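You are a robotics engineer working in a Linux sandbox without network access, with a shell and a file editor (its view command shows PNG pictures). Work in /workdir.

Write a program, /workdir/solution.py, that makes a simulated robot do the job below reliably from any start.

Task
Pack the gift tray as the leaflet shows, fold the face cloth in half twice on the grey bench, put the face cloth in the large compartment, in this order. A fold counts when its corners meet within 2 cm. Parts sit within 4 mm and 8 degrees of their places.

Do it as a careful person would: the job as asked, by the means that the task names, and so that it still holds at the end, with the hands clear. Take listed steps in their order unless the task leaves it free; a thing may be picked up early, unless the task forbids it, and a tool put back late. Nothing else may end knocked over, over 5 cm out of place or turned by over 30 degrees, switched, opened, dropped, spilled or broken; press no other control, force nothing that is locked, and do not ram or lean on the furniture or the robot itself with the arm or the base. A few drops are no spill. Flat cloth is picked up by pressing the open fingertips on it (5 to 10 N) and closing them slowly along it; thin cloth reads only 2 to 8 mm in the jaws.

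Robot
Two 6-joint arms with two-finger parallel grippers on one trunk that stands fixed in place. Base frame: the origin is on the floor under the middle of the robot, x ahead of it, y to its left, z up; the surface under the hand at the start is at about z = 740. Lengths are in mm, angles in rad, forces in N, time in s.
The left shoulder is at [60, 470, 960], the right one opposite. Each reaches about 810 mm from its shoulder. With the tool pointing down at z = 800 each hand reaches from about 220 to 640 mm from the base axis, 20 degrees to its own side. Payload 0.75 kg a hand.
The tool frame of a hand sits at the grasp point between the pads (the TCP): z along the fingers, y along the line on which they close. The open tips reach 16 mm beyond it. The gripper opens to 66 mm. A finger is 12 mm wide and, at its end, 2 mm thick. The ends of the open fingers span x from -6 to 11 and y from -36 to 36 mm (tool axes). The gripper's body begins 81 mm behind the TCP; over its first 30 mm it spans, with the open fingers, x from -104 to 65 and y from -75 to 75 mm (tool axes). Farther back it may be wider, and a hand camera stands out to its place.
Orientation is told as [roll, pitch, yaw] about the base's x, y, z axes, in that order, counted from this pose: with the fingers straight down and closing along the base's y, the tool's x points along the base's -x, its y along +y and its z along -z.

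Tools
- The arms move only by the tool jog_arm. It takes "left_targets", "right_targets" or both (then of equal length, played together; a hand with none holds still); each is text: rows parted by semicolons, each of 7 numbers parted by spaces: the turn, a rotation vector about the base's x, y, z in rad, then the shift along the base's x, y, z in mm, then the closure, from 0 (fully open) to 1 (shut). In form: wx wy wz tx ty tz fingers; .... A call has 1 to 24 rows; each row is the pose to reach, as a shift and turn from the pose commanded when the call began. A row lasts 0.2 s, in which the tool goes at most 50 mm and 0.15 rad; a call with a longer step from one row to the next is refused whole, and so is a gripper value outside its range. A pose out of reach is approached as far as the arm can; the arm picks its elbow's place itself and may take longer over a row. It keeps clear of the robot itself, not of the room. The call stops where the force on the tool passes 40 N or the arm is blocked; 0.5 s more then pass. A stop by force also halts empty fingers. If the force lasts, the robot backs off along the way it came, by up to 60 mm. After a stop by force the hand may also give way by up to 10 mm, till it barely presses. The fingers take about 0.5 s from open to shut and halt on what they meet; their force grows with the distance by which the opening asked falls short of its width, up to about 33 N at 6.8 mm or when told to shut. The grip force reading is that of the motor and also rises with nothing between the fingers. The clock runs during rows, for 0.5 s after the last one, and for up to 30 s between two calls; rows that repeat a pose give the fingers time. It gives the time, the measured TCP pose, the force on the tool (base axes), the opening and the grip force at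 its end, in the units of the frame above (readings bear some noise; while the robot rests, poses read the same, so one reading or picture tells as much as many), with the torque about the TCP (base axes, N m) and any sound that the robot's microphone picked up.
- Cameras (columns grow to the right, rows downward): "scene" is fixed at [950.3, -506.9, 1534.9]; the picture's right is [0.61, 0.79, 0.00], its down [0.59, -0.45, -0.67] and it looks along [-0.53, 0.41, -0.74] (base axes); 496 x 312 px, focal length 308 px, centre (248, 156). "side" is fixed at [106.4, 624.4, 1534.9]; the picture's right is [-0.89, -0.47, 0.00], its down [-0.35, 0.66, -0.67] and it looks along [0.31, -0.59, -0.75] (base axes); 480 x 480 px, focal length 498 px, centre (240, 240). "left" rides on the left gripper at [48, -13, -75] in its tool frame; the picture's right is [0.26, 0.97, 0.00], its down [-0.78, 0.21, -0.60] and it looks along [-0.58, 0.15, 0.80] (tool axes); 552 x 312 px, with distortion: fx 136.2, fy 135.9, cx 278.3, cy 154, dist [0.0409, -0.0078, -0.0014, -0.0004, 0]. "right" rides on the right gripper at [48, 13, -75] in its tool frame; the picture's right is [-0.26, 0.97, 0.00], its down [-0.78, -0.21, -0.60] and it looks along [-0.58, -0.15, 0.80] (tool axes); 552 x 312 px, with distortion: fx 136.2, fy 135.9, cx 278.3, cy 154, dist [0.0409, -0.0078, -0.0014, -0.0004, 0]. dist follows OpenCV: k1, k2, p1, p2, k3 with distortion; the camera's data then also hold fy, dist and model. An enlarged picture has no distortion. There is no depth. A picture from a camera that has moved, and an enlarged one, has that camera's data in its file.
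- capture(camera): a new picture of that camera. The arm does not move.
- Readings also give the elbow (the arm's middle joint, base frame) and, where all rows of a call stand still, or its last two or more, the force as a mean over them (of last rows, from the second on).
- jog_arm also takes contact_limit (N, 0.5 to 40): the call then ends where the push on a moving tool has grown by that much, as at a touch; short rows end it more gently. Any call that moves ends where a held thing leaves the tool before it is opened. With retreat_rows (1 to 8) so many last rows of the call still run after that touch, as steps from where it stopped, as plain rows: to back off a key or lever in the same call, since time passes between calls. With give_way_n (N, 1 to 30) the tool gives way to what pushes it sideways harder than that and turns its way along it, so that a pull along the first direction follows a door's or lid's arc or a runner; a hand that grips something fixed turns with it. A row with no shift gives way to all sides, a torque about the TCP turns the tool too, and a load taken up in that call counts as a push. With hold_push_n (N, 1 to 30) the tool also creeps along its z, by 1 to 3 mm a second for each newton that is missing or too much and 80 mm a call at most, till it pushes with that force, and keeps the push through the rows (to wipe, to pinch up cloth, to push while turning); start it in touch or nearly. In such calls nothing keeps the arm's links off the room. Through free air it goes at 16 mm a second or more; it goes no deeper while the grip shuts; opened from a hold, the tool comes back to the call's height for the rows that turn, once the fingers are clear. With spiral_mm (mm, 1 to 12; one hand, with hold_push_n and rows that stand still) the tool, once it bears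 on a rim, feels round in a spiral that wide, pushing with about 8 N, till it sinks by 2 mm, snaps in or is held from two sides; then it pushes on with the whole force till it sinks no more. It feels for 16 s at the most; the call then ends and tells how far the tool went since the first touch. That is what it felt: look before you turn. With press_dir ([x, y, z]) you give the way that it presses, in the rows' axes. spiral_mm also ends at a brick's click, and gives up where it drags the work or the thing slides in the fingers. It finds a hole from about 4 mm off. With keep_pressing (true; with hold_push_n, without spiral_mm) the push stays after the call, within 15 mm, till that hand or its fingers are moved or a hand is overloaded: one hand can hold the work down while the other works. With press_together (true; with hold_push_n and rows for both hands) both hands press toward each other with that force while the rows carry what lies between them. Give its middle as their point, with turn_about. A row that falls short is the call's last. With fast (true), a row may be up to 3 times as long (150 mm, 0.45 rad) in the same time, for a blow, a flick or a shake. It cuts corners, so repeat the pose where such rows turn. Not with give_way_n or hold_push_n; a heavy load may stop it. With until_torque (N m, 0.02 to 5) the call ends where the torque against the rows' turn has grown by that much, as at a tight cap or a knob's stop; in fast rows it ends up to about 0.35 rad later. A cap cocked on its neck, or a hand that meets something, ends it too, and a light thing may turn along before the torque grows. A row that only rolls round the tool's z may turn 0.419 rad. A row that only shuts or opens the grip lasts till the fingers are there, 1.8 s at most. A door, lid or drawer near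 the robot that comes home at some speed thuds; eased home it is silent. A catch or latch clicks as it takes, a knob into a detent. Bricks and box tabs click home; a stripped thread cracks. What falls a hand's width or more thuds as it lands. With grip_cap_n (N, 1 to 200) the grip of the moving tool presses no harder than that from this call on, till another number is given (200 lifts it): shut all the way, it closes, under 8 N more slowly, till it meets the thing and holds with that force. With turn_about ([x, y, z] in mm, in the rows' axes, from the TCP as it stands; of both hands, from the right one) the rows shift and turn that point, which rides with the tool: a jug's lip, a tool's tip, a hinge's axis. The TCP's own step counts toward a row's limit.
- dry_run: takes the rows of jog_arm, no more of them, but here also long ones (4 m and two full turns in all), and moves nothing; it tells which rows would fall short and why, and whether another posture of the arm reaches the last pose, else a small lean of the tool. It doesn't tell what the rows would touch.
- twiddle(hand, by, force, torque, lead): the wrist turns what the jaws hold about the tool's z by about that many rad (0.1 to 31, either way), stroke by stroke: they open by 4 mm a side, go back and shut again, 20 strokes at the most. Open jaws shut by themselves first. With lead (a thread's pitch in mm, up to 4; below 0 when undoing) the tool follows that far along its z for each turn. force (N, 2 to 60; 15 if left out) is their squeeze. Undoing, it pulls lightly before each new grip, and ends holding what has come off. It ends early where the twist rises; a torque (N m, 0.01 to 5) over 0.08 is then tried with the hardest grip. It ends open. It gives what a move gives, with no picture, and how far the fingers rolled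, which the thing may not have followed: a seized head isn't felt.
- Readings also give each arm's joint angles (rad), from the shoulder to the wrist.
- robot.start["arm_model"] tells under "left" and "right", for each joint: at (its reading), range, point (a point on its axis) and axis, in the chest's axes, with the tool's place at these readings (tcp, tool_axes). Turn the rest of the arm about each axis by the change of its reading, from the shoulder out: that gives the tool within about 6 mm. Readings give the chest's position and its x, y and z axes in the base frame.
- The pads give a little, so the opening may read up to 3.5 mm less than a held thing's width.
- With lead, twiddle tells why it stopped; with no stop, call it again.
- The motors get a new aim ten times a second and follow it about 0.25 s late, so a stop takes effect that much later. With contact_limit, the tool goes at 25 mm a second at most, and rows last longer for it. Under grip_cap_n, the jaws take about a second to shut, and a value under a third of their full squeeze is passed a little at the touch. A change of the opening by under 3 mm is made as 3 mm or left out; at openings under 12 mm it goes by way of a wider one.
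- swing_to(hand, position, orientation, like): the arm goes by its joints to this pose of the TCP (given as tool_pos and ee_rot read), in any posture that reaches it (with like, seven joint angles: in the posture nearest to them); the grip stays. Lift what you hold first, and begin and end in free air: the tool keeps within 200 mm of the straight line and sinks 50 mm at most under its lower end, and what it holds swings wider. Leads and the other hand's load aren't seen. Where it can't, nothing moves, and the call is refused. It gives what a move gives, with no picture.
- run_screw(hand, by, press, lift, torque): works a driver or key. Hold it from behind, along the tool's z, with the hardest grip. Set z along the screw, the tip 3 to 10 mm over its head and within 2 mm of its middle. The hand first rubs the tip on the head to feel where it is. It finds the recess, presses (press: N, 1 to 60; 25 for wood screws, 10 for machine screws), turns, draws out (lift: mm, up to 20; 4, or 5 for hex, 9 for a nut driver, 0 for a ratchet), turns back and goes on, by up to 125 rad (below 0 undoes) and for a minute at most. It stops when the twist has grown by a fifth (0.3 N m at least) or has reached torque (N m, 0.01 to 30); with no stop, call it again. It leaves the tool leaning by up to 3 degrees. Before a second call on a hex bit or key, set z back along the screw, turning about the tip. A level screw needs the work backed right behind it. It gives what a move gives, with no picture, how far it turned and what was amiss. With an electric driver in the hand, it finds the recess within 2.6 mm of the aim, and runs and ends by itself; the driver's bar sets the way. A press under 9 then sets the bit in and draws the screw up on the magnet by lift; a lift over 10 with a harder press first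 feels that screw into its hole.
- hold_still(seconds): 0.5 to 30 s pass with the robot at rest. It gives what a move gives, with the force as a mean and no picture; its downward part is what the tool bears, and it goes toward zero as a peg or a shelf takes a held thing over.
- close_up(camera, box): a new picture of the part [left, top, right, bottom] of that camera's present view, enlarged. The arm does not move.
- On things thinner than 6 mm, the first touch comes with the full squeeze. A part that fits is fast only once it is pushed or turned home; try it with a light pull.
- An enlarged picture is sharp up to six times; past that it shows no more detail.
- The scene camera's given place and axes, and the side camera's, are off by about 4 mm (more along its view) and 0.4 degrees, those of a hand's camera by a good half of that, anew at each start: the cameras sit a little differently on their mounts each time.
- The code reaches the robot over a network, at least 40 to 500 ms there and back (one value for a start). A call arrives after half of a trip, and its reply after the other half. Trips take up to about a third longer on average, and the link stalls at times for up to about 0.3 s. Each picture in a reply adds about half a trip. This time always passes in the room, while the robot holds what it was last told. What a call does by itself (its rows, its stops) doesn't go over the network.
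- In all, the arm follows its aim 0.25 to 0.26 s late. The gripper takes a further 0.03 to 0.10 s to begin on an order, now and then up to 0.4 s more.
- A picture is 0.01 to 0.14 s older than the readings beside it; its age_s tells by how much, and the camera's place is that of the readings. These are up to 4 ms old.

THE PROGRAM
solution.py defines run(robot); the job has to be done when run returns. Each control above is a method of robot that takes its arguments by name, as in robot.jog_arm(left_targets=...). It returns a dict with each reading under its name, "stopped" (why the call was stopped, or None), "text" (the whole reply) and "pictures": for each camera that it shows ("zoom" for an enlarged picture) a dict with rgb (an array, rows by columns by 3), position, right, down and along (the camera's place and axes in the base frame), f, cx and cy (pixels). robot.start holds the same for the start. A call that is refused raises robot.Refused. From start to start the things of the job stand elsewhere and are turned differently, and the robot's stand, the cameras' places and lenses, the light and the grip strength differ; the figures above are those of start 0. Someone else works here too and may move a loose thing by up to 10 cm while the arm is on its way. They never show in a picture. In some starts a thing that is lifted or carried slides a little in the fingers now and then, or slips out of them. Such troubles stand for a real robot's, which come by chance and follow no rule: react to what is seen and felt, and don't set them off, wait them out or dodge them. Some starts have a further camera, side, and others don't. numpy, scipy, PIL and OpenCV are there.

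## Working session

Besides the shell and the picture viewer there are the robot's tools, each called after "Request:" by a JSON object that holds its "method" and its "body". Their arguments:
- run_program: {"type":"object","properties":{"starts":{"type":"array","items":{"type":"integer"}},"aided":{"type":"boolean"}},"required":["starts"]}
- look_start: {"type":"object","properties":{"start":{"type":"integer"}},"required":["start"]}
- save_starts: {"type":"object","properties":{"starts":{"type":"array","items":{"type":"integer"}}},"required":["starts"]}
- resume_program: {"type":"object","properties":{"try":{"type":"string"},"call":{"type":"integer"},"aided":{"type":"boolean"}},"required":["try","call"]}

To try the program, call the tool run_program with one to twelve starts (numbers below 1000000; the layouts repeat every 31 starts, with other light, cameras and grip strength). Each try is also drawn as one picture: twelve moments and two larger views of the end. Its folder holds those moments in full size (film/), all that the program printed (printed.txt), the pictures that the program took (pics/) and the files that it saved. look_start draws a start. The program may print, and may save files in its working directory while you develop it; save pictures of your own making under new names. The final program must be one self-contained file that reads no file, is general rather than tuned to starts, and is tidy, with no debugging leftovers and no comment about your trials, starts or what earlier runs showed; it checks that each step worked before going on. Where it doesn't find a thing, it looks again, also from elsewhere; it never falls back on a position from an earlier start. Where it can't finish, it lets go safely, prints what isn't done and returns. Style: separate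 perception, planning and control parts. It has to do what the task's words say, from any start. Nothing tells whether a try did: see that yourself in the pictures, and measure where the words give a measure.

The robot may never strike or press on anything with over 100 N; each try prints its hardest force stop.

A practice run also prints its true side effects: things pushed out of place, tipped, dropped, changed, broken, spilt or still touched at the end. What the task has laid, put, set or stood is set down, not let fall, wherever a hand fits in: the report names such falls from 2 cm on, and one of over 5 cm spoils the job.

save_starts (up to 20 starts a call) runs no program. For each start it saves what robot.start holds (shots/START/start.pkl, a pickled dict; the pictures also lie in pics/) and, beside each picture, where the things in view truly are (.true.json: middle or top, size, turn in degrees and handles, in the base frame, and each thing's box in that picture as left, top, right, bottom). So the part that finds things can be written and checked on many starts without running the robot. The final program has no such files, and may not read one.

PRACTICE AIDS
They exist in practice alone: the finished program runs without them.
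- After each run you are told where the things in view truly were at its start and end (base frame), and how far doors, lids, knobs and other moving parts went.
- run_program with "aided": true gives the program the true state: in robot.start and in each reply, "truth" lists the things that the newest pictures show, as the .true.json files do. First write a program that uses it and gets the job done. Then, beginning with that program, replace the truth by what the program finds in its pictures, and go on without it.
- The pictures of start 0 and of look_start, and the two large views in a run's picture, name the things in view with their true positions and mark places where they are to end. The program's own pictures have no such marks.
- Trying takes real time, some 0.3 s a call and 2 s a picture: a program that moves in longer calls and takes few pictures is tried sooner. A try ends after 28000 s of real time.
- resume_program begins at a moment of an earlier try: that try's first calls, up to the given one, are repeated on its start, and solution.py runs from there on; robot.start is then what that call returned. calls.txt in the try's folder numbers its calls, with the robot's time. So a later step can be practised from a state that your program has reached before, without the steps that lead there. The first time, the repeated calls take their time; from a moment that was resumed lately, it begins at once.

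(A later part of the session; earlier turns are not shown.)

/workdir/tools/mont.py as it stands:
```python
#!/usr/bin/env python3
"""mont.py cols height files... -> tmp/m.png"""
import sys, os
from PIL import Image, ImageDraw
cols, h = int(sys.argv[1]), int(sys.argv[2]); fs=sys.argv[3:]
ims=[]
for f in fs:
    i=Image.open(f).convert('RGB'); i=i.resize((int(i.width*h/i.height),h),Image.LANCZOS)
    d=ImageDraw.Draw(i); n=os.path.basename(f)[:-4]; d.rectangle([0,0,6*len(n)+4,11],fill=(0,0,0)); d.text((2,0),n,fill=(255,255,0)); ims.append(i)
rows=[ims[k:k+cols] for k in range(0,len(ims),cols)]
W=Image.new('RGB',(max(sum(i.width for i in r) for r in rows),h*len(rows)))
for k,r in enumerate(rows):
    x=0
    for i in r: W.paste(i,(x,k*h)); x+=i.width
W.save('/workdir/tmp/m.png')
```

```bash
cd /workdir; cat src/g_folding.py
```

```text
class Folder:
    """Folds the cloth twice and lays it in the tray."""

    HEM, INSIDE, SPAN, BIAS, PRESS = 16.0, 8.0, 208.0, 6.0, 11.0

    def __init__(self, cell):
        self.cell, self.world, self.eyes, self.motion = cell, cell.world, cell.eyes, cell.motion
        self.hands = (cell.right, cell.left)
        self.folds, self.trails, self.centre = 0, 0, None

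    def log(self, tag):  #D
        pass  #D
  #D
    def run(self):
        """Looks the cloth over before each step, and starts anew where it does not lie as it should."""
        for _ in range(24):
            outline = self.look_over() if self.folds else None
            self.log("STATE%d" % self.folds)
            if self.folds and not is_folded(outline, self.folds):
                self.folds = 0
                self.loosen()
            if self.folds == 0:
                done = self.take_hem(self.find_hem()) and self.fold_once()
            elif self.folds == 1:
                done = self.fold_twice(outline)
            elif in_compartment(outline, self.world.place_of(self.cell.tray)):
                return
            else:
                done = self.stow(*outline.box())
            if done:
                self.folds = min(self.folds + 1, 2)
            else:
                self.log("FAILED")
                self.let_go()
        raise Trouble("the face cloth did not stay folded")

    @property
    def site(self):
        """Where the middle of the once folded cloth's open edge is to lie."""
        return np.array([self.cell.front + 134, max(-50.0, self.cell.beside + 185)])

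    def outline(self, hand, centre, radius, layers=1):
        view = self.eyes.look(hand.name, np.r_[centre, BENCH] + ring(radius, 0))
        return ClothOutline(view, self.world.camera(view), centre, radius, BENCH + LAYER * (layers + 0.5) / 2)

    def corner_near(self, hand, expected, radius, arm=30):
        """The corner that the hand sees nearest to the expected one, or None."""
        found = [corner for corner in self.outline(hand, expected.place, radius + 60).corners(arm)
                 if norm(corner.place - expected.place) < radius and abs(wrap(corner.yaw - expected.yaw)) < 0.7]
        print("  near", hand.name, expected.place, [(c.place, np.degrees(c.yaw), c.flaw) for c in found])  #D
        return min(found, key=lambda corner: norm(corner.place - expected.place) / 10 + corner.flaw, default=None)

    def locate(self):
        """The middle of the cloth, looked for from more places until it is seen."""
        cell = self.cell
        plan = Plan(WORK_AREA[0] - 60, WORK_AREA[1] + 60, 6.0)
        for number in range(4):
            poses = {hand: lookouts(hand.name)[number if number < 3 or hand is cell.right else 0] for hand in self.hands}
            for hand in self.hands[::-1]:
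                if number:
                    cell.travel(hand, poses[hand])
                else:
                    cell.rest(hand)
            mask = covered_bench(self.world, [self.eyes.look(name) for name in HANDS], plan, ["purple"])
            if mask.sum() * plan.cell ** 2 > 6000:
                return np.median(plan.places[mask], axis=0)
        raise Trouble("the face cloth was not found")

    def survey(self, hand, centre, layers=1, yaw=None):
        """The cloth's whole outline as a hand sees it from above."""
        self.cell.rest(*[other for other in self.hands if other is not hand])
        pose = viewpoint(hand.arm, centre, 250, yaw)
        self.cell.travel(hand, reachable(hand.arm, pose + np.r_[25 * tool_frame(pose)[:3, 0], 0, 0, 0]), Hand.WIDEST)
        return self.outline(hand, centre, 230, layers)

    def look_over(self):
        """The folded cloth's outline as the hand that is to take it next sees it."""
        cell = self.cell
        hand, yaw = cell.right, np.pi * (self.folds == 1)
        if self.folds == 2:
            cell.rest(cell.left)
            cell.look_at_tray()
        for attempt in range(3):
            outline = self.survey(hand, self.centre, 2 * self.folds, yaw)
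            print("  box", outline.area, outline.area > 6000 and outline.box()[1], outline.clear.mean())  #D
            seen = outline.points.mean(axis=0) if outline.area > 6000 else self.locate()
            moved, self.centre = norm(seen - self.centre), seen
            if moved < 35 and (attempt or is_folded(outline, self.folds)):
                break
        return outline

    def pinch(self, hand, pose, gap, height):
        """Presses the open fingertips on the cloth and closes them along it. Returns where, or None if they miss it."""
        self.motion.set_jaws({hand: gap})
        free = hand.push
        while height > -13:
            if self.motion.follow({hand: [np.r_[pose[:2], BENCH + height, pose[3:]]]}, step=8, press=True):
                return None
            self.log("down")
            lacking = self.PRESS - (hand.push - free)
            if lacking < 2 or hand.pose[2] - BENCH - height > 11:
                break
            height -= np.clip(lacking / 2, 2, 5)
        touched = hand.pose[:2]
        self.motion.set_jaws({hand: 0.0}, rows=8)
        self.motion.set_jaws({hand: 0.0})
        self.log("pinched")
        return touched if self.holding(hand) else None

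    def scoop(self, hand, place, inward):
        """Slides one fingertip along the bench under a fold, and brings the other one down on top of it."""
        gap = 58.0
        hover = scoop_pose(hand.arm, place, inward, -12, gap, BENCH + 7)
        self.cell.travel(hand, raised(hover, 25), gap)
        self.motion.follow({hand: [hover]}, step=9)
        self.motion.settle({hand: hover}, 2.5, 1)
        self.log("hover")
        under = scoop_pose(hand.arm, place, inward, 18, gap, BENCH + 7 + hand.pose[2] - hover[2])
        if self.motion.follow({hand: [under]}, step=4, hold_push_n=1.5, press_dir=[0, 0, -1]):
            return False
        self.log("under")
        level = hand.pose[2] - gap / 2 * np.sin(SCOOP_LEAN)
        self.motion.follow({hand: [scoop_pose(hand.arm, place, inward, 38, 12, level + 3)]}, step=3, gaps={hand: 12.0})
        self.motion.set_jaws({hand: 0.0}, rows=2)
        self.log("scooped")
        return self.holding(hand)

    @staticmethod
    def holding(*hands):
        return all(1.2 < hand.opening < 40 and hand.gap == 0 for hand in hands)

    def release(self, *hands, gap=30.0, rows=5):
        self.motion.set_jaws({hand: gap for hand in hands}, rows=rows)
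        self.log("open")
        self.motion.follow({hand: [raised(hand.pose, 25), reachable(hand.arm, raised(hand.pose, 70))] for hand in hands},
                           step=14)
        self.log("free")

    def let_go(self):
        """Frees the hands after a step that failed. Cloth that hangs from a hand is laid down first."""
        for hand in sorted(self.hands, key=self.holding):
            if self.holding(hand) and hand.pose[2] > BENCH + 45:
                if self.folds == 0 and not self.holding(*self.hands):
                    self.trail(hand)
                    continue
                holders = [other for other in self.hands if self.holding(other)]
                self.motion.follow({other: [reachable(other.arm, raised(other.pose, BENCH + 30 - other.pose[2]))]
                                    for other in holders}, step=14)
            if hand.gap < 20 or hand.pose[2] < BENCH + 60:
                self.release(hand, gap=45.0)

    def take_edge(self, hand, corner, side):
        """Pinches the side edge by a corner, having looked at it from high and from close above."""
        def pose(height):
            return edge_pose(hand.arm, corner, side, self.INSIDE, self.HEM, BENCH + height, 0.12)

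        for height, radius in ((120, 110), (44, 25)):
            self.cell.travel(hand, pose(height), Hand.WIDEST)
            corner = self.corner_near(hand, corner, radius)
            if corner is None:
                return False
        return self.pinch_at(hand, pose(0), 36.0, 1) is not None

    def pinch_at(self, hand, pose, gap, layers):
        hover = raised(pose, 18 + LAYER * layers)
        self.cell.go(hand, [raised(hover, 12), hover], step=12, gaps={hand: gap})
        self.motion.settle({hand: hover}, 2.0)
        return self.pinch(hand, pose, gap, 5.0 * layers - 8)

    def take_heap(self, place, gap):
        """Pinches the cloth at a place with the hand that reaches it best, and returns that hand."""
        cell = self.cell
        poses = {hand: best_pose(hand.arm, place, BENCH + 12, hand.arm.bearing(place) + np.array([0, -0.5, 0.5]),
                                 cell.far, hand.pose) for hand in self.hands}
        hand = min(self.hands, key=lambda hand: poses[hand][1])
        cell.rest(*[other for other in self.hands if other is not hand])
        cell.travel(hand, raised(poses[hand][0], 70), Hand.WIDEST)
        self.pinch(hand, poses[hand][0], gap, 10.0)
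        return hand

    def drag(self, grip, shift, turned):
        """Grips the cloth at a place and slides it over the bench."""
        hand = self.take_heap(grip, Hand.WIDEST)
        if self.holding(hand):
            here = hand.pose
            end = make_pose(here[:2] + shift, here[2] + 2, here[3] + turned, here[4:])
            self.cell.go(hand, [reachable(hand.arm, end)], step=16)
            self.log("dragged")
        self.release(hand, gap=60.0)

    def trail(self, hand):
        """Lets the cloth hang from one hand and draws it out on the bench."""
        first, last = trail_ends(hand.name, self.site, self.trails)
        self.trails += 1
        self.cell.rest(*[other for other in self.hands if other is not hand])
        here = hand.pose

        def pose(place, height):
            return reachable(hand.arm, make_pose(place, BENCH + height, here[3]))

        self.cell.go(hand, [pose(here[:2], max(200, here[2] - BENCH)), pose(here[:2], 380), pose(first, 380)], step=30)
        self.log("hung")
        self.cell.go(hand, [pose(first, 345), pose(first + 0.85 * (last - first), 70), pose(last, 22)], step=22)
        self.log("trailed")
        self.release(hand, gap=45.0)

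    def loosen(self):
        """Takes the cloth up and draws it out, so that other parts of it show."""
        hand = self.take_heap(self.locate(), 44.0)
        if self.holding(hand):
            self.trail(hand)
        else:
            self.release(hand, gap=45.0)

    def find_hem(self):
        """Brings two neighbouring corners to where the hands can take them, and returns them."""
        goal = self.site + [35, 0]
        for _ in range(10):
            centre = self.locate()
            outlines = [self.survey(hand, centre) for hand in self.hands[::-1]]
            pair = corner_pair([outline.corners() for outline in outlines])
            print("pair", [[(c.place, np.degrees(c.yaw), c.flaw) for c in cs] for cs in [o.corners() for o in outlines] + [pair or []]])  #D
            self.log("pair")
            if pair is None:
                self.loosen()
                continue
            line, middle = pair[1].place - pair[0].place, (pair[0].place + pair[1].place) / 2
            turned = wrap(np.pi / 2 - angle_of(line))
            if norm(middle - goal) < 60 and abs(turned) < 0.45:
                return pair
            grip = middle + 72 * heading(angle_of(line) + np.pi / 2)
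            turned = np.clip(turned, -1.3, 1.3)
            self.drag(grip, goal + 72 * heading(angle_of(line) + turned + np.pi / 2) - grip, turned)
        raise Trouble("the face cloth could not be laid out")

    def take_hem(self, pair):
        """Pinches both ends of a hem."""
        right, left = self.hands
        self.cell.rest(left)
        if not self.take_edge(right, pair[0], -1):
            return False
        aside = reachable(right.arm, make_pose(right.pose, BENCH + 22, np.pi, (0, 0.5)))
        self.cell.go(right, [raised(right.pose, 14), aside])
        self.log("aside")
        return self.holding(right) and self.take_edge(left, pair[1], 1) and self.holding(right)

    def spread(self, ends, span, *stations, step=25):
        """Moves both hands with the hem through stations. Tells whether they got there with it."""
        paths = {hand: [hem_pose(hand.arm, ends, OWN_SIDE[hand.name], span, *station) for station in stations]
                 for hand in self.hands}
        stopped = self.motion.follow(paths, step=step)
        self.log("spread")
        return not stopped and self.holding(*self.hands)

    def lay_lower_half(self):
        """Hangs the cloth from the held hem and lays its lower half on the bench, anew if that lies askew.

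        Returns the lower corners, or None if the hem was lost.
        """
        wanted = [Corner(self.site + [0, side * CLOTH / 2], yaw) for side, yaw in ((-1, np.pi / 2), (1, np.pi))]
        ends = [corner.place for corner in wanted]
        if not self.spread(ends, self.SPAN - 28, (-15, 130, 0.1)):
            return None
        for attempt in range(3):
            span, ahead = self.SPAN + 8 + 5 * attempt, 20 * attempt
            if not (self.spread(ends, span, (0, 220, 0.2), (-30, 325, 0.2), (-65 - ahead, 305, 0.2)) and self.spread(
                    ends, span, (-15 - ahead, 250, 0.2), (83, 190, 0.2), (150, 120, 0.2), (110, 120, 0.2), (60, 85, 0.25))):
                return None
            lower = [self.corner_near(hand, corner, 70, 26) for hand, corner in zip(self.hands, wanted)]
            if all(lower) and lies_straight(*lower):
                break
        return [seen or corner for seen, corner in zip(lower, wanted)]

    def fold_once(self):
        """Lays the held hem on the opposite one, a little to the left, since the next fold draws it to the right."""
        self.log("HEM")
        lower = self.lay_lower_half()
        if lower is None:
            return False

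        def ends():
            return [corner.place + self.BIAS * np.array([0.35 * side, 1]) for corner, side in zip(lower, (-1, 1))]

        if not self.spread(ends(), self.SPAN, (self.HEM + 12, 45, 0.1), step=12):
            return False
        lower = [self.corner_near(hand, corner, 30, 26) or corner for hand, corner in zip(self.hands, lower)]
        if not self.spread(ends(), self.SPAN, (self.HEM, 17, 0.0), step=12):
            return False
        self.release(*self.hands)
        self.centre = np.mean(ends(), axis=0) - [CLOTH / 4, 0]
        return True

    def fold_twice(self, outline):
        """Lays the right end of the once folded cloth on its left end, moving along the first fold."""
        hand = self.cell.right
        first, last = fold_ends(outline)
        way = unit(last - first)

        def pose(place, height, lean):
            return reachable(hand.arm, make_pose(place, BENCH + height, angle_of(way) + np.pi / 2, lean * way), angle_of(way))

        for height, reach in ((120, 30), (50, 12)):
            self.cell.travel(hand, pose(first + 12 * way, height, 0.24), Hand.WIDEST)
            first = self.outline(hand, first, 80, 2).edge_at(first, -way, 70, reach)
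            print("  first", first, np.degrees(angle_of(way)))  #D
        touched = self.pinch_at(hand, pose(first + 12 * way, 0, 0.24), 46.0, 2)
        if touched is None:
            return False
        start = hand.pose[:2]

        def over(*stations):
            flap = (touched - first) @ way + 8.5 + 1.5 * hand.opening
            path = [pose(start + share * ((last - start) @ way - flap) * way, height, 0.24 - 0.44 * share)
                    for share, height in stations]
            moved = self.cell.go(hand, path, step=15)
            self.log("arc")
            return path[-1] if moved and self.holding(hand) else None

        if over((0.05, 60), (0.25, 102), (0.5, 118), (0.6, 114)) is None:
            return False
        last = self.outline(hand, last, 80, 2).edge_at(last, way, 70, 30)
        print("  last", last)  #D
        end = over((0.8, 92), (0.95, 55), (1, 26))
        if end is None:
            return False
        self.motion.settle({hand: end}, 2.0, 1)
        self.motion.follow({hand: [hand.pose + np.r_[14 * way, 6, 0, 0, 0]]}, step=3, gaps={hand: 30.0})
        self.log("open")
        self.cell.go(hand, [raised(hand.pose, 30), raised(hand.pose, 70)], step=14)
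        self.log("free")
        self.centre = last - CLOTH / 4 * way
        return True

    def stow(self, corners, sides):
        """Takes the stack by its last fold, and draws it over the tray's wall into the large compartment."""
        cell, hand = self.cell, self.cell.right
        if not self.scoop(hand, (corners[0].place + corners[3].place) / 2, corners[0].yaw):
            return False
        start, end = hand.pose, self.world.place_of(cell.tray) @ frame(LARGE_COMPARTMENT)

        def pose(place, height, yaw, lean):
            return reachable(hand.arm, make_pose(place, BENCH + height, yaw, lean * heading(yaw + np.pi / 2)))

        def inside(*stations):
            return [pose(apply(end, np.array([0, y, 0])), height, yaw_of(end), lean) for y, height, lean in stations]

        gate = inside((205, 45, 0.55))[0]
        steer = np.clip(wrap(angle_of(start[:2] - gate[:2]) - np.pi / 2), -0.45, 0.45)
        approach = [pose(start[:2] + share * (gate[:2] - start[:2]), height, steer, 0.6) for share, height in ((0.25, 35), (0.8, 40))]
        for path in (approach + [gate], inside((150, 62, 0.5), (70, 62, 0.5)), inside((10, 45, 0.45), (-34, 26, 0.45))):
            moved = cell.go(hand, path, step=18)
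            self.log("stow")
            self.centre = hand.pose[:2] + [0, 35]
            if not (moved and self.holding(hand)):
                return False
        self.motion.set_jaws({hand: 32.0}, rows=4)
        cell.go(hand, [drawn_back(hand.pose, 30), raised(drawn_back(hand.pose, 45), 50)], step=16)
        self.log("free")
        return True
```

```bash
cd /workdir; cat src/c_perception2.py src/d_planning2.py; ls runs | tail -60 | tr '\n' ' '
```

```text
class Corner:
    """A square corner of the cloth. The cloth fills the quarter turn that follows yaw; a low flaw marks a clear one."""

    def __init__(self, place, yaw, flaw=0.0):
        self.place, self.yaw, self.flaw = place, yaw, flaw

    def at(self, first, second):
        """The place that lies so far along its first and its second edge."""
        return self.place + first * heading(self.yaw) + second * heading(self.yaw + np.pi / 2)


class ClothOutline:
    """The outline that the cloth has in a view if it lies at the level z: points 1 mm apart, anticlockwise."""

    def __init__(self, view, camera, centre, radius, z):
        plan = Plan(centre - radius, centre + radius, 1.0)
        mask = (plan.drawn(view, camera, view.coloured(["purple"]), z) > 0.5).astype(np.uint8)
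        mask = cv2.morphologyEx(cv2.morphologyEx(mask, cv2.MORPH_CLOSE, plan.disc(5)), cv2.MORPH_OPEN, plan.disc(3))
        self.area = float(mask.sum())
        self.points, self.clear = np.zeros((0, 2)), np.zeros(0, bool)
        if self.area < 600:
            return
        points = ndimage.gaussian_filter1d(plan.outlines(mask)[0][::-1], 1.2, axis=0, mode="wrap")
        lengths = np.r_[0, np.cumsum(norm(np.diff(points, axis=0)))]
        self.points = np.array([np.interp(np.arange(lengths[-1]), lengths, column) for column in points.T]).T
        outward = unit(np.roll(self.points, -3, axis=0) - np.roll(self.points, 3, axis=0))[:, ::-1] * [1, -1]
        beside = np.c_[self.points + 6 * outward, np.full(len(outward), z)]
        level = view.sample((view.log - view.white).mean(axis=2), view.pixels(apply(inverse(camera), beside))[None])[0]
        self.clear = (level > -0.82) & (abs(self.points - centre) < radius - 3).all(axis=1)

    def corners(self, arm=36, bluntness=3.5):
        """The places where two straight stretches of that length meet squarely, the clearest first."""
        count = len(self.points)
        if count < 3 * arm:
            return []
        lines, flaws = [], 0.0
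        for way in (1, -1):
            index = (np.arange(count)[:, None] + way * np.arange(int(1.5 * bluntness) + 1, arm)) % count
            stretch = self.points[index]
            middle = stretch.mean(axis=1)
            along = unit(np.einsum("k,nkc->nc", np.linspace(-1, 1, index.shape[1]), stretch))
            lines.append((middle, along))
            bend = abs(cross(along[:, None], stretch - middle[:, None])).max(axis=1)
            flaws = flaws + (bend / 2.0) ** 2 + 12 * (1 - self.clear[index].mean(axis=1))
        (first_middle, first), (second_middle, second) = lines
        sine = cross(first, second)
        places = first_middle + first * (cross(second_middle - first_middle, second) / np.maximum(sine, 0.1))[:, None]
        skew = np.arctan2(sine, (first * second).sum(axis=1)) - np.pi / 2
        flaws = flaws + (skew / 0.2) ** 2 + (norm(places - self.points) / bluntness) ** 2
        best = np.flatnonzero((flaws < 9) & (flaws == ndimage.minimum_filter1d(flaws, arm, mode="wrap")))
        return sorted((Corner(places[k], angle_of(first[k]) + skew[k] / 2, flaws[k]) for k in best),
                      key=lambda corner: corner.flaw)

    def edge_at(self, place, outward, length, reach):
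        """The place, moved outward or inward on to the outline's stretch of that length around it, if that is seen."""
        offsets = self.points[self.clear] - place
        offsets = offsets[(abs(cross(outward, offsets)) < length / 2) & (abs(offsets @ outward) < reach)] @ outward
        return place + np.median(offsets) * outward if len(offsets) > 12 else place

    def box(self):
        """The corners of the least rectangle round the outline, anticlockwise from the far right one, and its sides."""
        centre, sides, degrees = cv2.minAreaRect(self.points.astype(np.float32))
        yaw = wrap(np.radians(degrees), np.pi / 2)
        sides = np.array(sides if abs(wrap(np.radians(degrees) - yaw, np.pi)) < 1 else sides[::-1])
        corners = [Corner(centre + x * sides[0] / 2 * heading(yaw) + y * sides[1] / 2 * heading(yaw + np.pi / 2),
                          yaw + (k + 1) * np.pi / 2) for k, (x, y) in enumerate(((1, -1), (1, 1), (-1, 1), (-1, -1)))]
        return corners, sides


CLOTH = 272.0
LAYER = 6.0
SCOOP_LEAN = 0.82
OWN_SIDE = {"left": 1, "right": -1}


def reachable(arm, pose, way=None):
    """The pose, leaned that way, or else away from the shoulder, as far as it takes to reach it."""
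    away = np.r_[0, 0, 0, 0, 0.02 * heading(arm.bearing(pose) if way is None else way)]
    while arm.stretch(pose) > REACH and norm(pose[4:]) < 1:
        pose = pose + away
    return turned_near(pose, arm)


def corner_pair(seen):
    """Of the corners seen from two places, the likeliest two ends of one hem, anticlockwise; or None.

    A corner that lies on the bench shows at the same place from both; the tip of a raised fold does not.
    """
    corners = [Corner(corner.place, corner.yaw, corner.flaw + 4) for corner in seen[0] + seen[1]]
    for first, second in itertools.product(*seen):
        apart = norm(first.place - second.place)
        if apart < 16:
            corners.append(Corner((first.place + second.place) / 2, first.yaw + wrap(second.yaw - first.yaw) / 2,
                                  (first.flaw + second.flaw) / 2 + (apart / 8) ** 2))
    choices = []
    for first, second in itertools.permutations(corners, 2):
        line = second.place - first.place
        bends = abs(wrap(np.array([first.yaw, second.yaw - np.pi / 2]) - angle_of(line)))
        if 140 < norm(line) < CLOTH + 25 and bends.max() < 1.25:
            cost = first.flaw + second.flaw + max(0.0, CLOTH - 25 - norm(line)) / 20 + (bends ** 2).sum()
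            choices.append((cost + abs(wrap(angle_of(line) - np.pi / 2)) / 2, first, second))
    return min(choices, key=lambda choice: choice[0])[1:] if choices else None


def edge_pose(arm, corner, side, inside, back, z, lean):
    """A pose by the left (side 1) or right (side -1) end of a hem that closes along it, the camera beyond it.

    It lies inside from the side edge and back from the hem, and leans inward.
    """
    inward, backward = corner.yaw + np.pi / 2 * np.array([side > 0, side < 0])
    place = corner.place + inside * heading(inward) + back * heading(backward)
    return reachable(arm, make_pose(place, z, backward, lean * heading(inward)))


def hem_pose(arm, ends, side, span, back, height, lean):
    """The pose of the left (side 1) or right (side -1) of two hands that hold a hem so far back from two places."""
    line = unit(ends[1] - ends[0])
    backward = angle_of(line) + np.pi / 2
    place = (ends[0] + ends[1] + side * span * line) / 2 + back * heading(backward)
    return reachable(arm, make_pose(place, BENCH + height, backward, -0.25 * side * line - lean * heading(backward)))


def lies_straight(right, left):
    """Whether these two corners end a hem that lies stretched out across the bench."""
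    line = left.place - right.place
    bends = wrap(np.array([np.pi / 2, right.yaw, left.yaw - np.pi / 2]) - angle_of(line))
    return abs(norm(line) - CLOTH) < 14 and abs(bends).max() < 0.17


def fold_ends(outline):
    """The middles of the right and the left end of the once folded cloth, on a line that runs along its fold."""
    corners, sides = outline.box()
    near = heading(corners[0].yaw + np.pi / 2)
    fold = [outline.edge_at(corners[3].at(0, share * sides[1]), near, 80, 20) for share in (0.22, 0.78)]
    way = unit(fold[1] - fold[0])
    middle = np.mean(fold, axis=0) + CLOTH / 4 * heading(angle_of(way) - np.pi / 2)
    return [outline.edge_at(middle + side * sides[1] / 2 * way, side * way, 70, 25) for side in (-1, 1)]


def scoop_pose(arm, place, inward, inside, gap, z):
    """A pose that leans toward a fold at this place, with the lower fingertip so far inside it and at the level z."""
    middle = place + (inside + gap / 2 * np.cos(SCOOP_LEAN)) * heading(inward)
    return reachable(arm, make_pose(middle, z + gap / 2 * np.sin(SCOOP_LEAN), inward - np.pi / 2,
                                    SCOOP_LEAN * heading(inward)), inward)


def trail_ends(hand, site, number):
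    """Where a hanging cloth first touches the bench, and where the hand ends that draws it out."""
    ways = ([((-40, 330), (30, -30)), ((-80, 130), (190, 90)), ((30, -10), (-20, 350))] if hand == "left"
            else [((-80, -40), (170, -90))])
    return site + np.array(ways[number % len(ways)])


def is_folded(outline, folds):
    """Whether the outline is that of the cloth with all its corners together after so many folds."""
    if outline.area < 6000:
        return False
    sides = outline.box()[1]
    excess = sides - (CLOTH / 2, CLOTH / folds)
    return outline.area > 0.88 * sides.prod() and -10 < excess.min() and (excess < (17, 26 if folds == 1 else 21)).all()


def in_compartment(outline, tray):
    local = apply(inverse(tray), np.c_[outline.points, np.full(len(outline.points), BENCH)]) - LARGE_COMPARTMENT
    return bool((abs(local[:, :2]) < COMPARTMENT_SIZE / 2 + 3).all())
003_start3 004_start0 005_start15 005_start37 005_start4 006_start15 006_start4 006_start5 007_start15 008_start15 009_start25 009_start7 010_start15 010_start4 011_start15 012_start15 013_start15 014_start15 015_start15 016_start15 017_start15 018_start1 018_start11 018_start14 018_start23 019_start14 020_start14 021_start14 022_start14 023_start14 024_start14 025_start14 026_start14 027_start14 028_start14 029_start1 029_start2 029_start23 029_start6 030_start14 031_start14 032_start14 033_start14 034_start14 035_start14 036_start14 037_start14 038_start14 039_start14 040_start14 041_start14 042_start14 043_start14 044_start14 045_start14 046_start14 047_start14 048_start14 
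```

```bash
cd /workdir/runs/029_start2; grep -n "" out.txt | sed -n '60,190p' | cut -c1-170; ls f15* f17* f19* f20*
```

```text
60:   fit n98 left [' rack'] q=[0.98] surprise 1 err [1.3 5.1 0.5]
61:  line [-0.9  -0.14  1.58  0.   -0.01  0.01]
62:  down left slatted rack [-1.28 -0.13 -0.81  0.01 -0.01  0.01]
63:  shut [-1.48 -0.23  0.24 -0.01 -0.01  0.01] 47.3
64:   fit n103 left [' rack'] q=[0.96] surprise 2 err [ 2.3  3.4 -0.3]
65:   fit n105 left [' rack'] q=[0.95] surprise 0 err [1.9 1.3 1.5]
66:relay [290.94 -70.   740.  ] [-5.93 -0.43 -1.74  0.01 -0.01  0.  ]
67:   fit n110 left [' rack'] q=[0.98] surprise 1 err [2.8 1.9 0.5]
68:   fit n113 right [' rack'] q=[0.97] surprise 1 err [2.3 1.5 0.5]
69:  line [  1.82  -1.47 -81.3   -0.01   0.01   0.01]
70:   fit n116 right [' rack'] q=[0.13] surprise 7 err [  1.6 -82.8   0.5]
71:   fit n117 right [' rack'] q=[0.06] surprise 0 err [  1.3 -83.4   0.5]
72:   fit n117 right [' rack'] q=[0.57] surprise 0 err [  2.2 -17.8   0.5]
73:  line [ 0.76 65.77 -0.11 -0.01  0.01 -0.01]
74:   fit n122 right [' rack'] q=[0.64] surprise 1 err [  2.1 -17.9   0.5]
75:  line [ 0.03 -1.88  1.1   0.01  0.01 -0.01]
76:  down right slatted rack [-1.03 -1.43 -0.87  0.01  0.01 -0.01]
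77:  shut [-0.61 -1.8  -0.34  0.    0.01 -0.01] 47.3
78:   fit n127 right [' rack'] q=[0.63] surprise 0 err [  2.1 -19.3  -1.6]
79:   fit n129 right [' rack'] q=[0.5] surprise 0 err [  2.  -19.8   1.4]
80:   fit n129 right [' rack', ' tray'] q=[0.5  0.81] surprise 2 err [  0.9 -20.4   0.5] err [-0.1 -2.1  0. ]
81:  line [ -3.94  -5.46 -24.05  -0.01  -0.    -0.02]
82:   fit n133 right [' rack'] q=[0.67] surprise 0 err [  0.5 -21.4   0.4]
83:   fit n133 right [' rack', ' tray'] q=[0.67 0.74] surprise 0 err [  0.6 -21.6   0.4] err [-0.2 -2.   0. ]
84:  line [-0.72 -0.2   0.05 -0.   -0.02 -0.  ]
85:  in [-5.19 -2.2  -8.3   0.   -0.04 -0.01]
86:   fit n137 right [' rack'] q=[0.67] surprise 1 err [  0.5 -21.6  -0.6]
87:   fit n137 right [' rack', ' tray'] q=[0.68 0.79] surprise 3 err [  0.9 -21.6  -0.7] err [ 0.9 -2.2  0. ]
88:  line [ 4.97  3.9  -0.88  0.    0.04 -0.  ]
89:   fit n140 right [' rack'] q=[0.64] surprise 0 err [  1.9 -20.3  -0.4]
90:   fit n140 right [' rack', ' tray'] q=[0.64 0.79] surprise 0 err [  1.9 -20.4  -0.5] err [ 0.8 -2.2  0. ]
91:  line [ 0.86 -1.4  -2.08 -0.    0.02 -0.03]
92:   fit n143 right [' rack'] q=[0.66] surprise 0 err [  1.6 -21.2  -0.2]
93:   fit n143 right [' rack', ' tray'] q=[0.66 0.79] surprise 0 err [  1.6 -21.3  -0.2] err [ 0.8 -2.3  0. ]
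94:  line [ 0.1   0.48 -2.43  0.01  0.02 -0.03]
95:  in [ 0.95  1.14 -1.24  0.01  0.02 -0.03]
96:  end [ 0.29  0.26 -0.94  0.    0.02 -0.04]
97:   fit n148 right [' rack', ' tray'] q=[0.59 0.92] surprise 5 err [ -0.1 -21.   -5.7] err [ 0.7 -2.4  0. ]
98:seated [0.26 0.86 3.91] [ 0.2  -1.38 -0.52] 5.05254280877137
99:   fit n153 left [' soap'] q=[0.69] surprise 2 err [10.   4.4 -0. ]
100:  line [ 40.39  12.54 -77.24  -0.02   0.11   0.02]
101:   fit n157 left [' soap'] q=[0.64] surprise 5 err [ 6.8  4.4 -0. ]
102:  line [-3.23 -1.92  1.53  0.    0.   -0.01]
103:   fit n160 left [' soap'] q=[0.64] surprise 0 err [ 6.8  4.5 -0. ]
104:  line [ 2.28 -1.82  2.25 -0.    0.03 -0.01]
105:   fit n163 left [' soap'] q=[0.64] surprise 0 err [ 6.7  4.6 -0. ]
106:  line [ 0.93  0.9   2.28 -0.    0.03  0.01]
107:  down left guest soap [-0.28  0.04 -2.14  0.    0.02  0.  ]
108:  shut [ 0.24 -0.17 -1.29  0.    0.03 -0.  ] 43.2
109:   fit n169 left [' soap'] q=[0.62] surprise 7 err [ 2.7  3.6 -0.1]
110:   fit n172 left [' soap'] q=[0.27] surprise 1 err [3.5 1.  1.6]
111:   fit n172 left [' soap'] q=[0.28] surprise 1 err [ 3.1  0.5 -1.9]
112:   fit n172 left [' soap'] q=[0.27] surprise 0 err [ 3.   0.5 -2.7]
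113:  hold not seen
114:relay [286.28 -70.   740.  ] [-2.16 -1.36 -2.73  0.   -0.01 -0.  ]
115:   fit n177 left [' soap'] q=[0.85] surprise 1 err [ 2.1 -0.3 -0. ]
116:   fit n180 right [' soap'] q=[0.96] surprise 3 err [ 2.1  0.8 -0.1]
117:  line [  2.37   5.66 -73.26  -0.01   0.01   0.03]
118:   fit n184 right [' soap'] q=[0.89] surprise 1 err [ 1.9  0.8 -0.1]
119:  line [-1.05 -1.02 -1.6  -0.01  0.   -0.  ]
120:  down right guest soap [-2.38 -1.49 -2.11 -0.    0.   -0.01]
121:  shut [ 1.02  2.04 -1.24 -0.    0.02  0.01] 43.2
122:   fit n190 right [' soap'] q=[0.88] surprise 1 err [ 2.2 -0.3 -0.4]
123:   fit n192 right [' soap'] q=[0.8] surprise 1 err [ 0.3 -0.5  2.1]
124:   fit n192 right [' soap', ' tray'] q=[0.8  0.94] surprise 3 err [-0.9 -1.1  0.9] err [-0.3 -2.3  0.1]
125:  line [ -2.48  -3.9  -13.89  -0.    -0.01  -0.02]
126:   fit n196 right [' soap'] q=[0.52] surprise 4 err [ 0.7 -3.9  1.7]
127:   fit n196 right [' soap', ' tray'] q=[0.55 0.95] surprise 1 err [ 1.  -4.   2.1] err [-0.5 -2.2  0.1]
128:  line [-0.5   2.05 -4.11 -0.02 -0.   -0.02]
129:   fit n199 right [' soap'] q=[0.51] surprise 7 err [ 0.8 -6.   5.2]
130:   fit n199 right [' soap', ' tray'] q=[0.53 0.98] surprise 2 err [ 0.8 -6.4  5.5] err [-0.5 -3.1  0.1]
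131:  line [-0.36  1.12 -6.66 -0.01  0.   -0.07]
132:   fit n203 right [' soap'] q=[0.61] surprise 12 err [ 1.7 -5.8  7.7]
133:   fit n203 right [' soap', ' tray'] q=[0.74 1.  ] surprise 3 err [ 1.1 -6.6  8.3] err [-1.7 -3.   0.1]
134:  line [-0.83  0.89 -9.32 -0.01 -0.   -0.  ]
135:   fit n207 right [' soap'] q=[0.59] surprise 8 err [ 1.4 -5.3  5.8]
136:   fit n207 right [' soap', ' tray'] q=[0.61 0.91] surprise 2 err [ 0.8 -5.5  6.2] err [-1.7 -4.1  0. ]
137:  line [-0.6  -0.11 -7.21 -0.01 -0.    0.01]
138:STOP 208 stopped in row 3 (right hand): the force on the tool passed its limit at 46 N (the readings are from after the stop); the commanded pose is now the measured 
139:   fit n211 right [' soap'] q=[0.49] surprise 5 err [ 0.7 -3.1  5.6]
140:   fit n211 right [' soap'] q=[0.67] surprise 6 err [ 0.3 -2.3  0.6]
141:   fit n213 right [' soap'] q=[0.9] surprise 2 err [-0.8 -2.3  0.6]
142:   fit n213 right [' soap', ' tray'] q=[0.9  0.92] surprise 2 err [-1.7 -3.6  0.9] err [-1.8 -3.9  0. ]
143:  line [-0.19  0.89 -5.92  0.01 -0.   -0.01]
144:   fit n217 right [' soap'] q=[0.74] surprise 7 err [ 0.4 -2.9  3.3]
145:   fit n217 right [' soap', ' tray'] q=[0.74 0.86] surprise 1 err [ 0.4 -3.1  3.6] err [-2.  -3.9  0. ]
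146:  line [ 0.73  1.23 -3.63  0.01  0.02 -0.02]
147:   fit n220 right [' soap'] q=[0.71] surprise 0 err [ 0.7 -2.7  3.7]
148:   fit n220 right [' soap', ' tray'] q=[0.71 0.91] surprise 1 err [ 0.4 -2.9  3.7] err [-2.  -3.8  0. ]
149:  line [ 0.74  1.01 -3.8   0.    0.02 -0.03]
150:   fit n223 right [' soap'] q=[0.72] surprise 0 err [-0.6 -3.8  2.9]
151:   fit n223 right [' soap', ' tray'] q=[0.71 0.88] surprise 0 err [-0.8 -4.   2.9] err [-2.1 -3.8  0. ]
152:  line [ 0.92  0.94 -2.93 -0.    0.02 -0.04]
153:   fit n225 right [' soap'] q=[0.73] surprise 0 err [-0.2 -3.2  2.8]
154:   fit n225 right [' soap', ' tray'] q=[0.74 0.84] surprise 1 err [-0.4 -3.3  2.8] err [-2.1 -4.8  0. ]
155:  line [ 0.5   0.27 -2.88 -0.01  0.02 -0.04]
156:  in [-3.17 -1.95 -6.42 -0.01  0.   -0.05]
157:   fit n229 right [' soap'] q=[0.76] surprise 0 err [ 0.5 -2.4  2.5]
158:   fit n229 right [' soap', ' tray'] q=[0.76 0.86] surprise 2 err [ 0.2 -2.5  2.4] err [-3.  -3.6  0. ]
159:  line [ 4.84  1.19 -6.51 -0.    0.01 -0.02]
160:   fit n233 right [' soap'] q=[0.79] surprise 1 err [-0.1 -3.5  2.7]
161:   fit n233 right [' soap', ' tray'] q=[0.79 0.87] surprise 2 err [-0.5 -3.7  2.8] err [-2.7 -3.4  0. ]
162:  line [ 0.74  0.74 -2.93 -0.01 -0.   -0.  ]
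163:   fit n235 right [' soap'] q=[0.82] surprise 0 err [-1.4 -3.3  2.9]
164:   fit n235 right [' soap', ' tray'] q=[0.82 0.9 ] surprise 1 err [-1.6 -3.4  3. ] err [-2.6 -3.3  0. ]
165:  line [-0.02  0.45 -3.08 -0.01 -0.   -0.01]
166:STOP 236 stopped in row 2 (right hand): the force on the tool passed its limit at 41 N (the readings are from after the stop); the commanded pose is now the measured 
167:  in [-2.67 -1.53 -7.92 -0.   -0.02 -0.02]
168:   fit n238 right [' soap'] q=[0.76] surprise 0 err [-1.  -3.2  2.9]
169:   fit n238 right [' soap', ' tray'] q=[0.75 0.89] surprise 0 err [-1.1 -3.1  2.9] err [-2.9 -3.5  0. ]
170:  line [ 4.39  2.4  -9.05 -0.    0.02  0.  ]
171:   fit n242 right [' soap'] q=[0.82] surprise 0 err [-0.6 -2.   3. ]
172:   fit n242 right [' soap', ' tray'] q=[0.81 0.87] surprise 0 err [-0.7 -1.9  3. ] err [-2.8 -3.6  0. ]
173:  line [ 1.06  0.05 -4.18 -0.02  0.01 -0.  ]
174:   fit n245 right [' soap'] q=[0.79] surprise 0 err [-0.5 -1.5  3.9]
175:   fit n245 right [' soap', ' tray'] q=[0.79 0.88] surprise 0 err [-0.5 -1.5  3.9] err [-2.8 -3.5  0. ]
176:  line [-0.25 -0.28 -4.06 -0.    0.   -0.  ]
177:STOP 247 stopped in row 1 (right hand): the force on the tool passed its limit at 40 N (the readings are from after the stop); the commanded pose is now the measured 
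178:  in [-1.77 -0.21 -7.79 -0.   -0.01 -0.  ]
179:  spiral [10.04 -3.21 -6.73 -0.02 -0.03 -0.  ]
180:STOP 249 stopped in row 1 (right hand): the force on the tool passed its limit at 40 N (the readings are from after the stop); the commanded pose is now the measured 
181:  end [ 6.89 -4.64 -7.56  0.01  0.    0.01]
182:   fit n252 right [' soap', ' tray'] q=[0.84 0.96] surprise 25 err [ 0.1 -3.3 -2.3] err [-0.3 -4.   0. ]
183:seated [-11.89   2.13   2.96] [-1.41 -0.3   4.28] 3.629919271175212
184:   fit n254 right [' soap'] q=[0.73] surprise 1 err [-0.2 -3.6 -1.8]
185:  line [ -0.5    0.53 -87.58   0.     0.     0.03]
186:   fit n256 right [' soap'] q=[0.53] surprise 5 err [-0.2 -2.7 -1.4]
187:  line [-0.58  0.44  0.6  -0.   -0.01  0.  ]
188:  down right guest soap [-0.1  -0.66 -0.57  0.   -0.01  0.  ]
189:  shut [ 0.3  -0.68  0.29 -0.   -0.01 -0.  ] 43.2
190:   fit n261 right [' soap'] q=[0.63] surprise 10 err [ 0.4 -2.9  1.8]
f153_056.jpg
f157_057.jpg
f172_061.jpg
f172_062.jpg
f172_063.jpg
f177_064.jpg
f190_067.jpg
f192_068.jpg
f192_069.jpg
f196_070.jpg
f196_071.jpg
f199_072.jpg
f199_073.jpg
f203_074.jpg
f203_075.jpg
f207_076.jpg
f207_077.jpg
```

```bash
cd /workdir; python3 tools/mont.py 2 420 runs/029_start2/f153_056.jpg runs/029_start2/f172_061.jpg runs/029_start2/f196_070.jpg runs/029_start2/f203_074.jpg
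```

```text
(no output)
```

View /workdir/tmp/m.png

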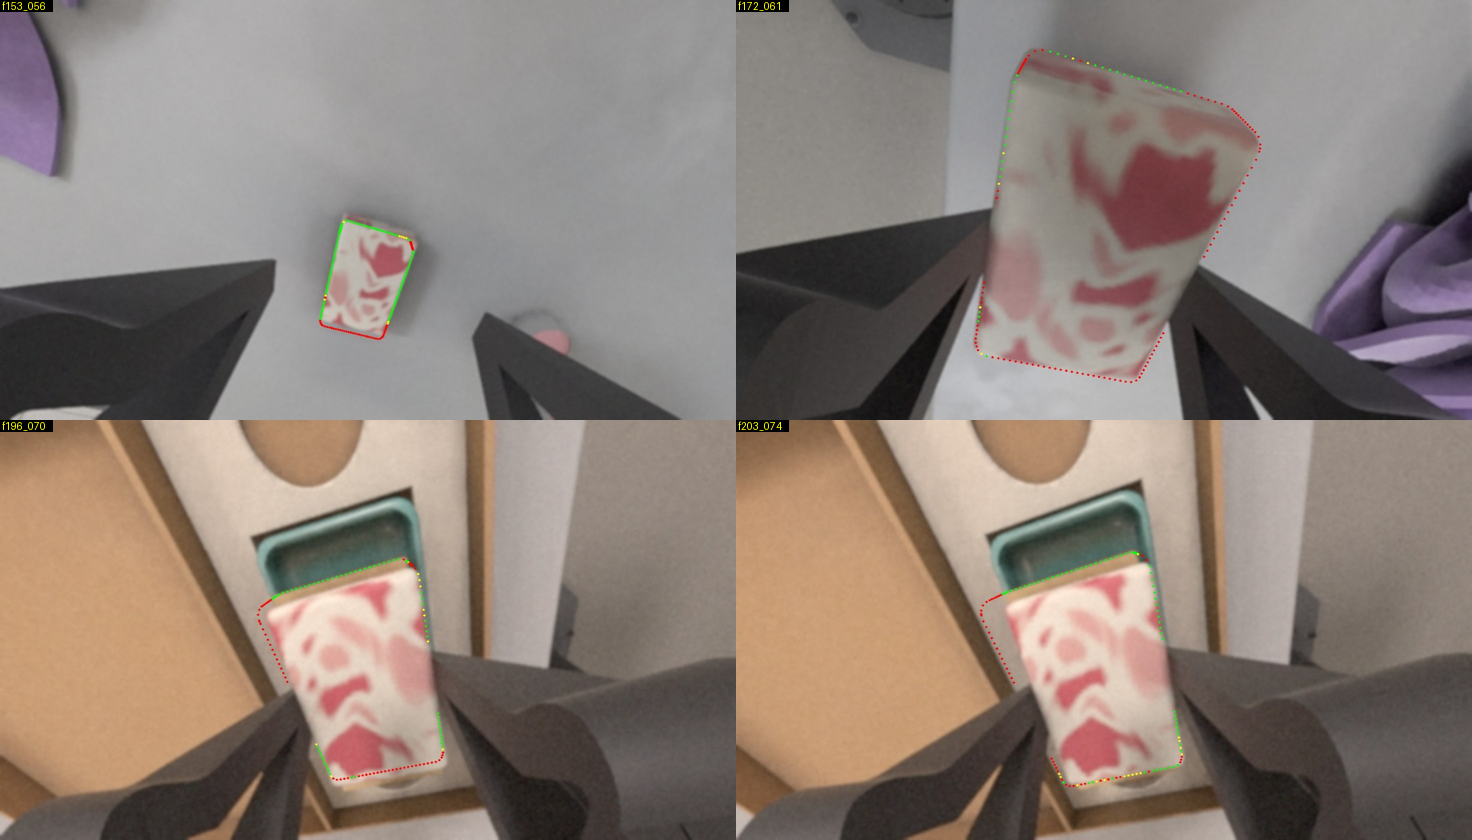

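```bash
cd /workdir; ls runs/029_start2 | head -20; ls runs/029_start2/pics | head; ls runs/029_start2/pics | wc -l; ls runs/*/fits.pkl | tr '\n' ' '; cat runs/029_start2/pics/$(ls runs/029_start2/pics | grep json | sed -n 20p) | head -50; ls an
```

```text
calls.txt
f001_001.jpg
f002_002.jpg
f009_003.jpg
f011_004.jpg
f021_005.jpg
f023_006.jpg
f026_007.jpg
f028_008.jpg
f033_009.jpg
f036_010.jpg
f041_011.jpg
f044_012.jpg
f048_013.jpg
f054_014.jpg
f056_015.jpg
f056_016.jpg
f060_017.jpg
f060_018.jpg
f063_019.jpg
000_left.json
000_left.png
000_right.json
000_right.png
000_scene.json
000_scene.png
000_side.json
000_side.png
001_zoom.json
001_zoom.png
246
runs/010_start15/fits.pkl runs/010_start4/fits.pkl runs/018_start1/fits.pkl runs/018_start11/fits.pkl runs/018_start14/fits.pkl runs/018_start23/fits.pkl runs/019_start14/fits.pkl runs/020_start14/fits.pkl runs/021_start14/fits.pkl runs/022_start14/fits.pkl runs/023_start14/fits.pkl runs/024_start14/fits.pkl runs/025_start14/fits.pkl runs/026_start14/fits.pkl runs/027_start14/fits.pkl runs/028_start14/fits.pkl runs/029_start1/fits.pkl runs/029_start2/fits.pkl runs/029_start23/fits.pkl runs/029_start6/fits.pkl runs/030_start14/fits.pkl runs/031_start14/fits.pkl runs/032_start14/fits.pkl runs/033_start14/fits.pkl runs/034_start14/fits.pkl runs/035_start14/fits.pkl runs/036_start14/fits.pkl runs/037_start14/fits.pkl runs/038_start14/fits.pkl runs/039_start14/fits.pkl runs/040_start14/fits.pkl runs/041_start14/fits.pkl runs/042_start14/fits.pkl runs/043_start14/fits.pkl runs/044_start14/fits.pkl runs/045_start14/fits.pkl runs/046_start14/fits.pkl runs/047_start14/fits.pkl runs/048_start14/fits.pkl {"position": [268.5, -13.0, 880.0], "right": [0.9612, 0.262, -0.0859], "down": [0.2606, -0.7616, 0.5934], "along": [0.09, -0.5928, -0.8003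], "f": 227.1, "cx": 250.4, "cy": 236.7, "age_s": 0.034}col.py
con.py
conv.py
conv2.py
cv1.py
cv2_.py
det.py
dims.py
dims2.py
dims3.py
dk.py
fing.py
fing2.py
fit0.py
fit1.py
fit2.py
fit3.py
fit4.py
fric.py
fric2.py
fric3.py
fric4.py
fric5.py
lay.py
lib.py
roll.py
truth.py
zerr.py
```

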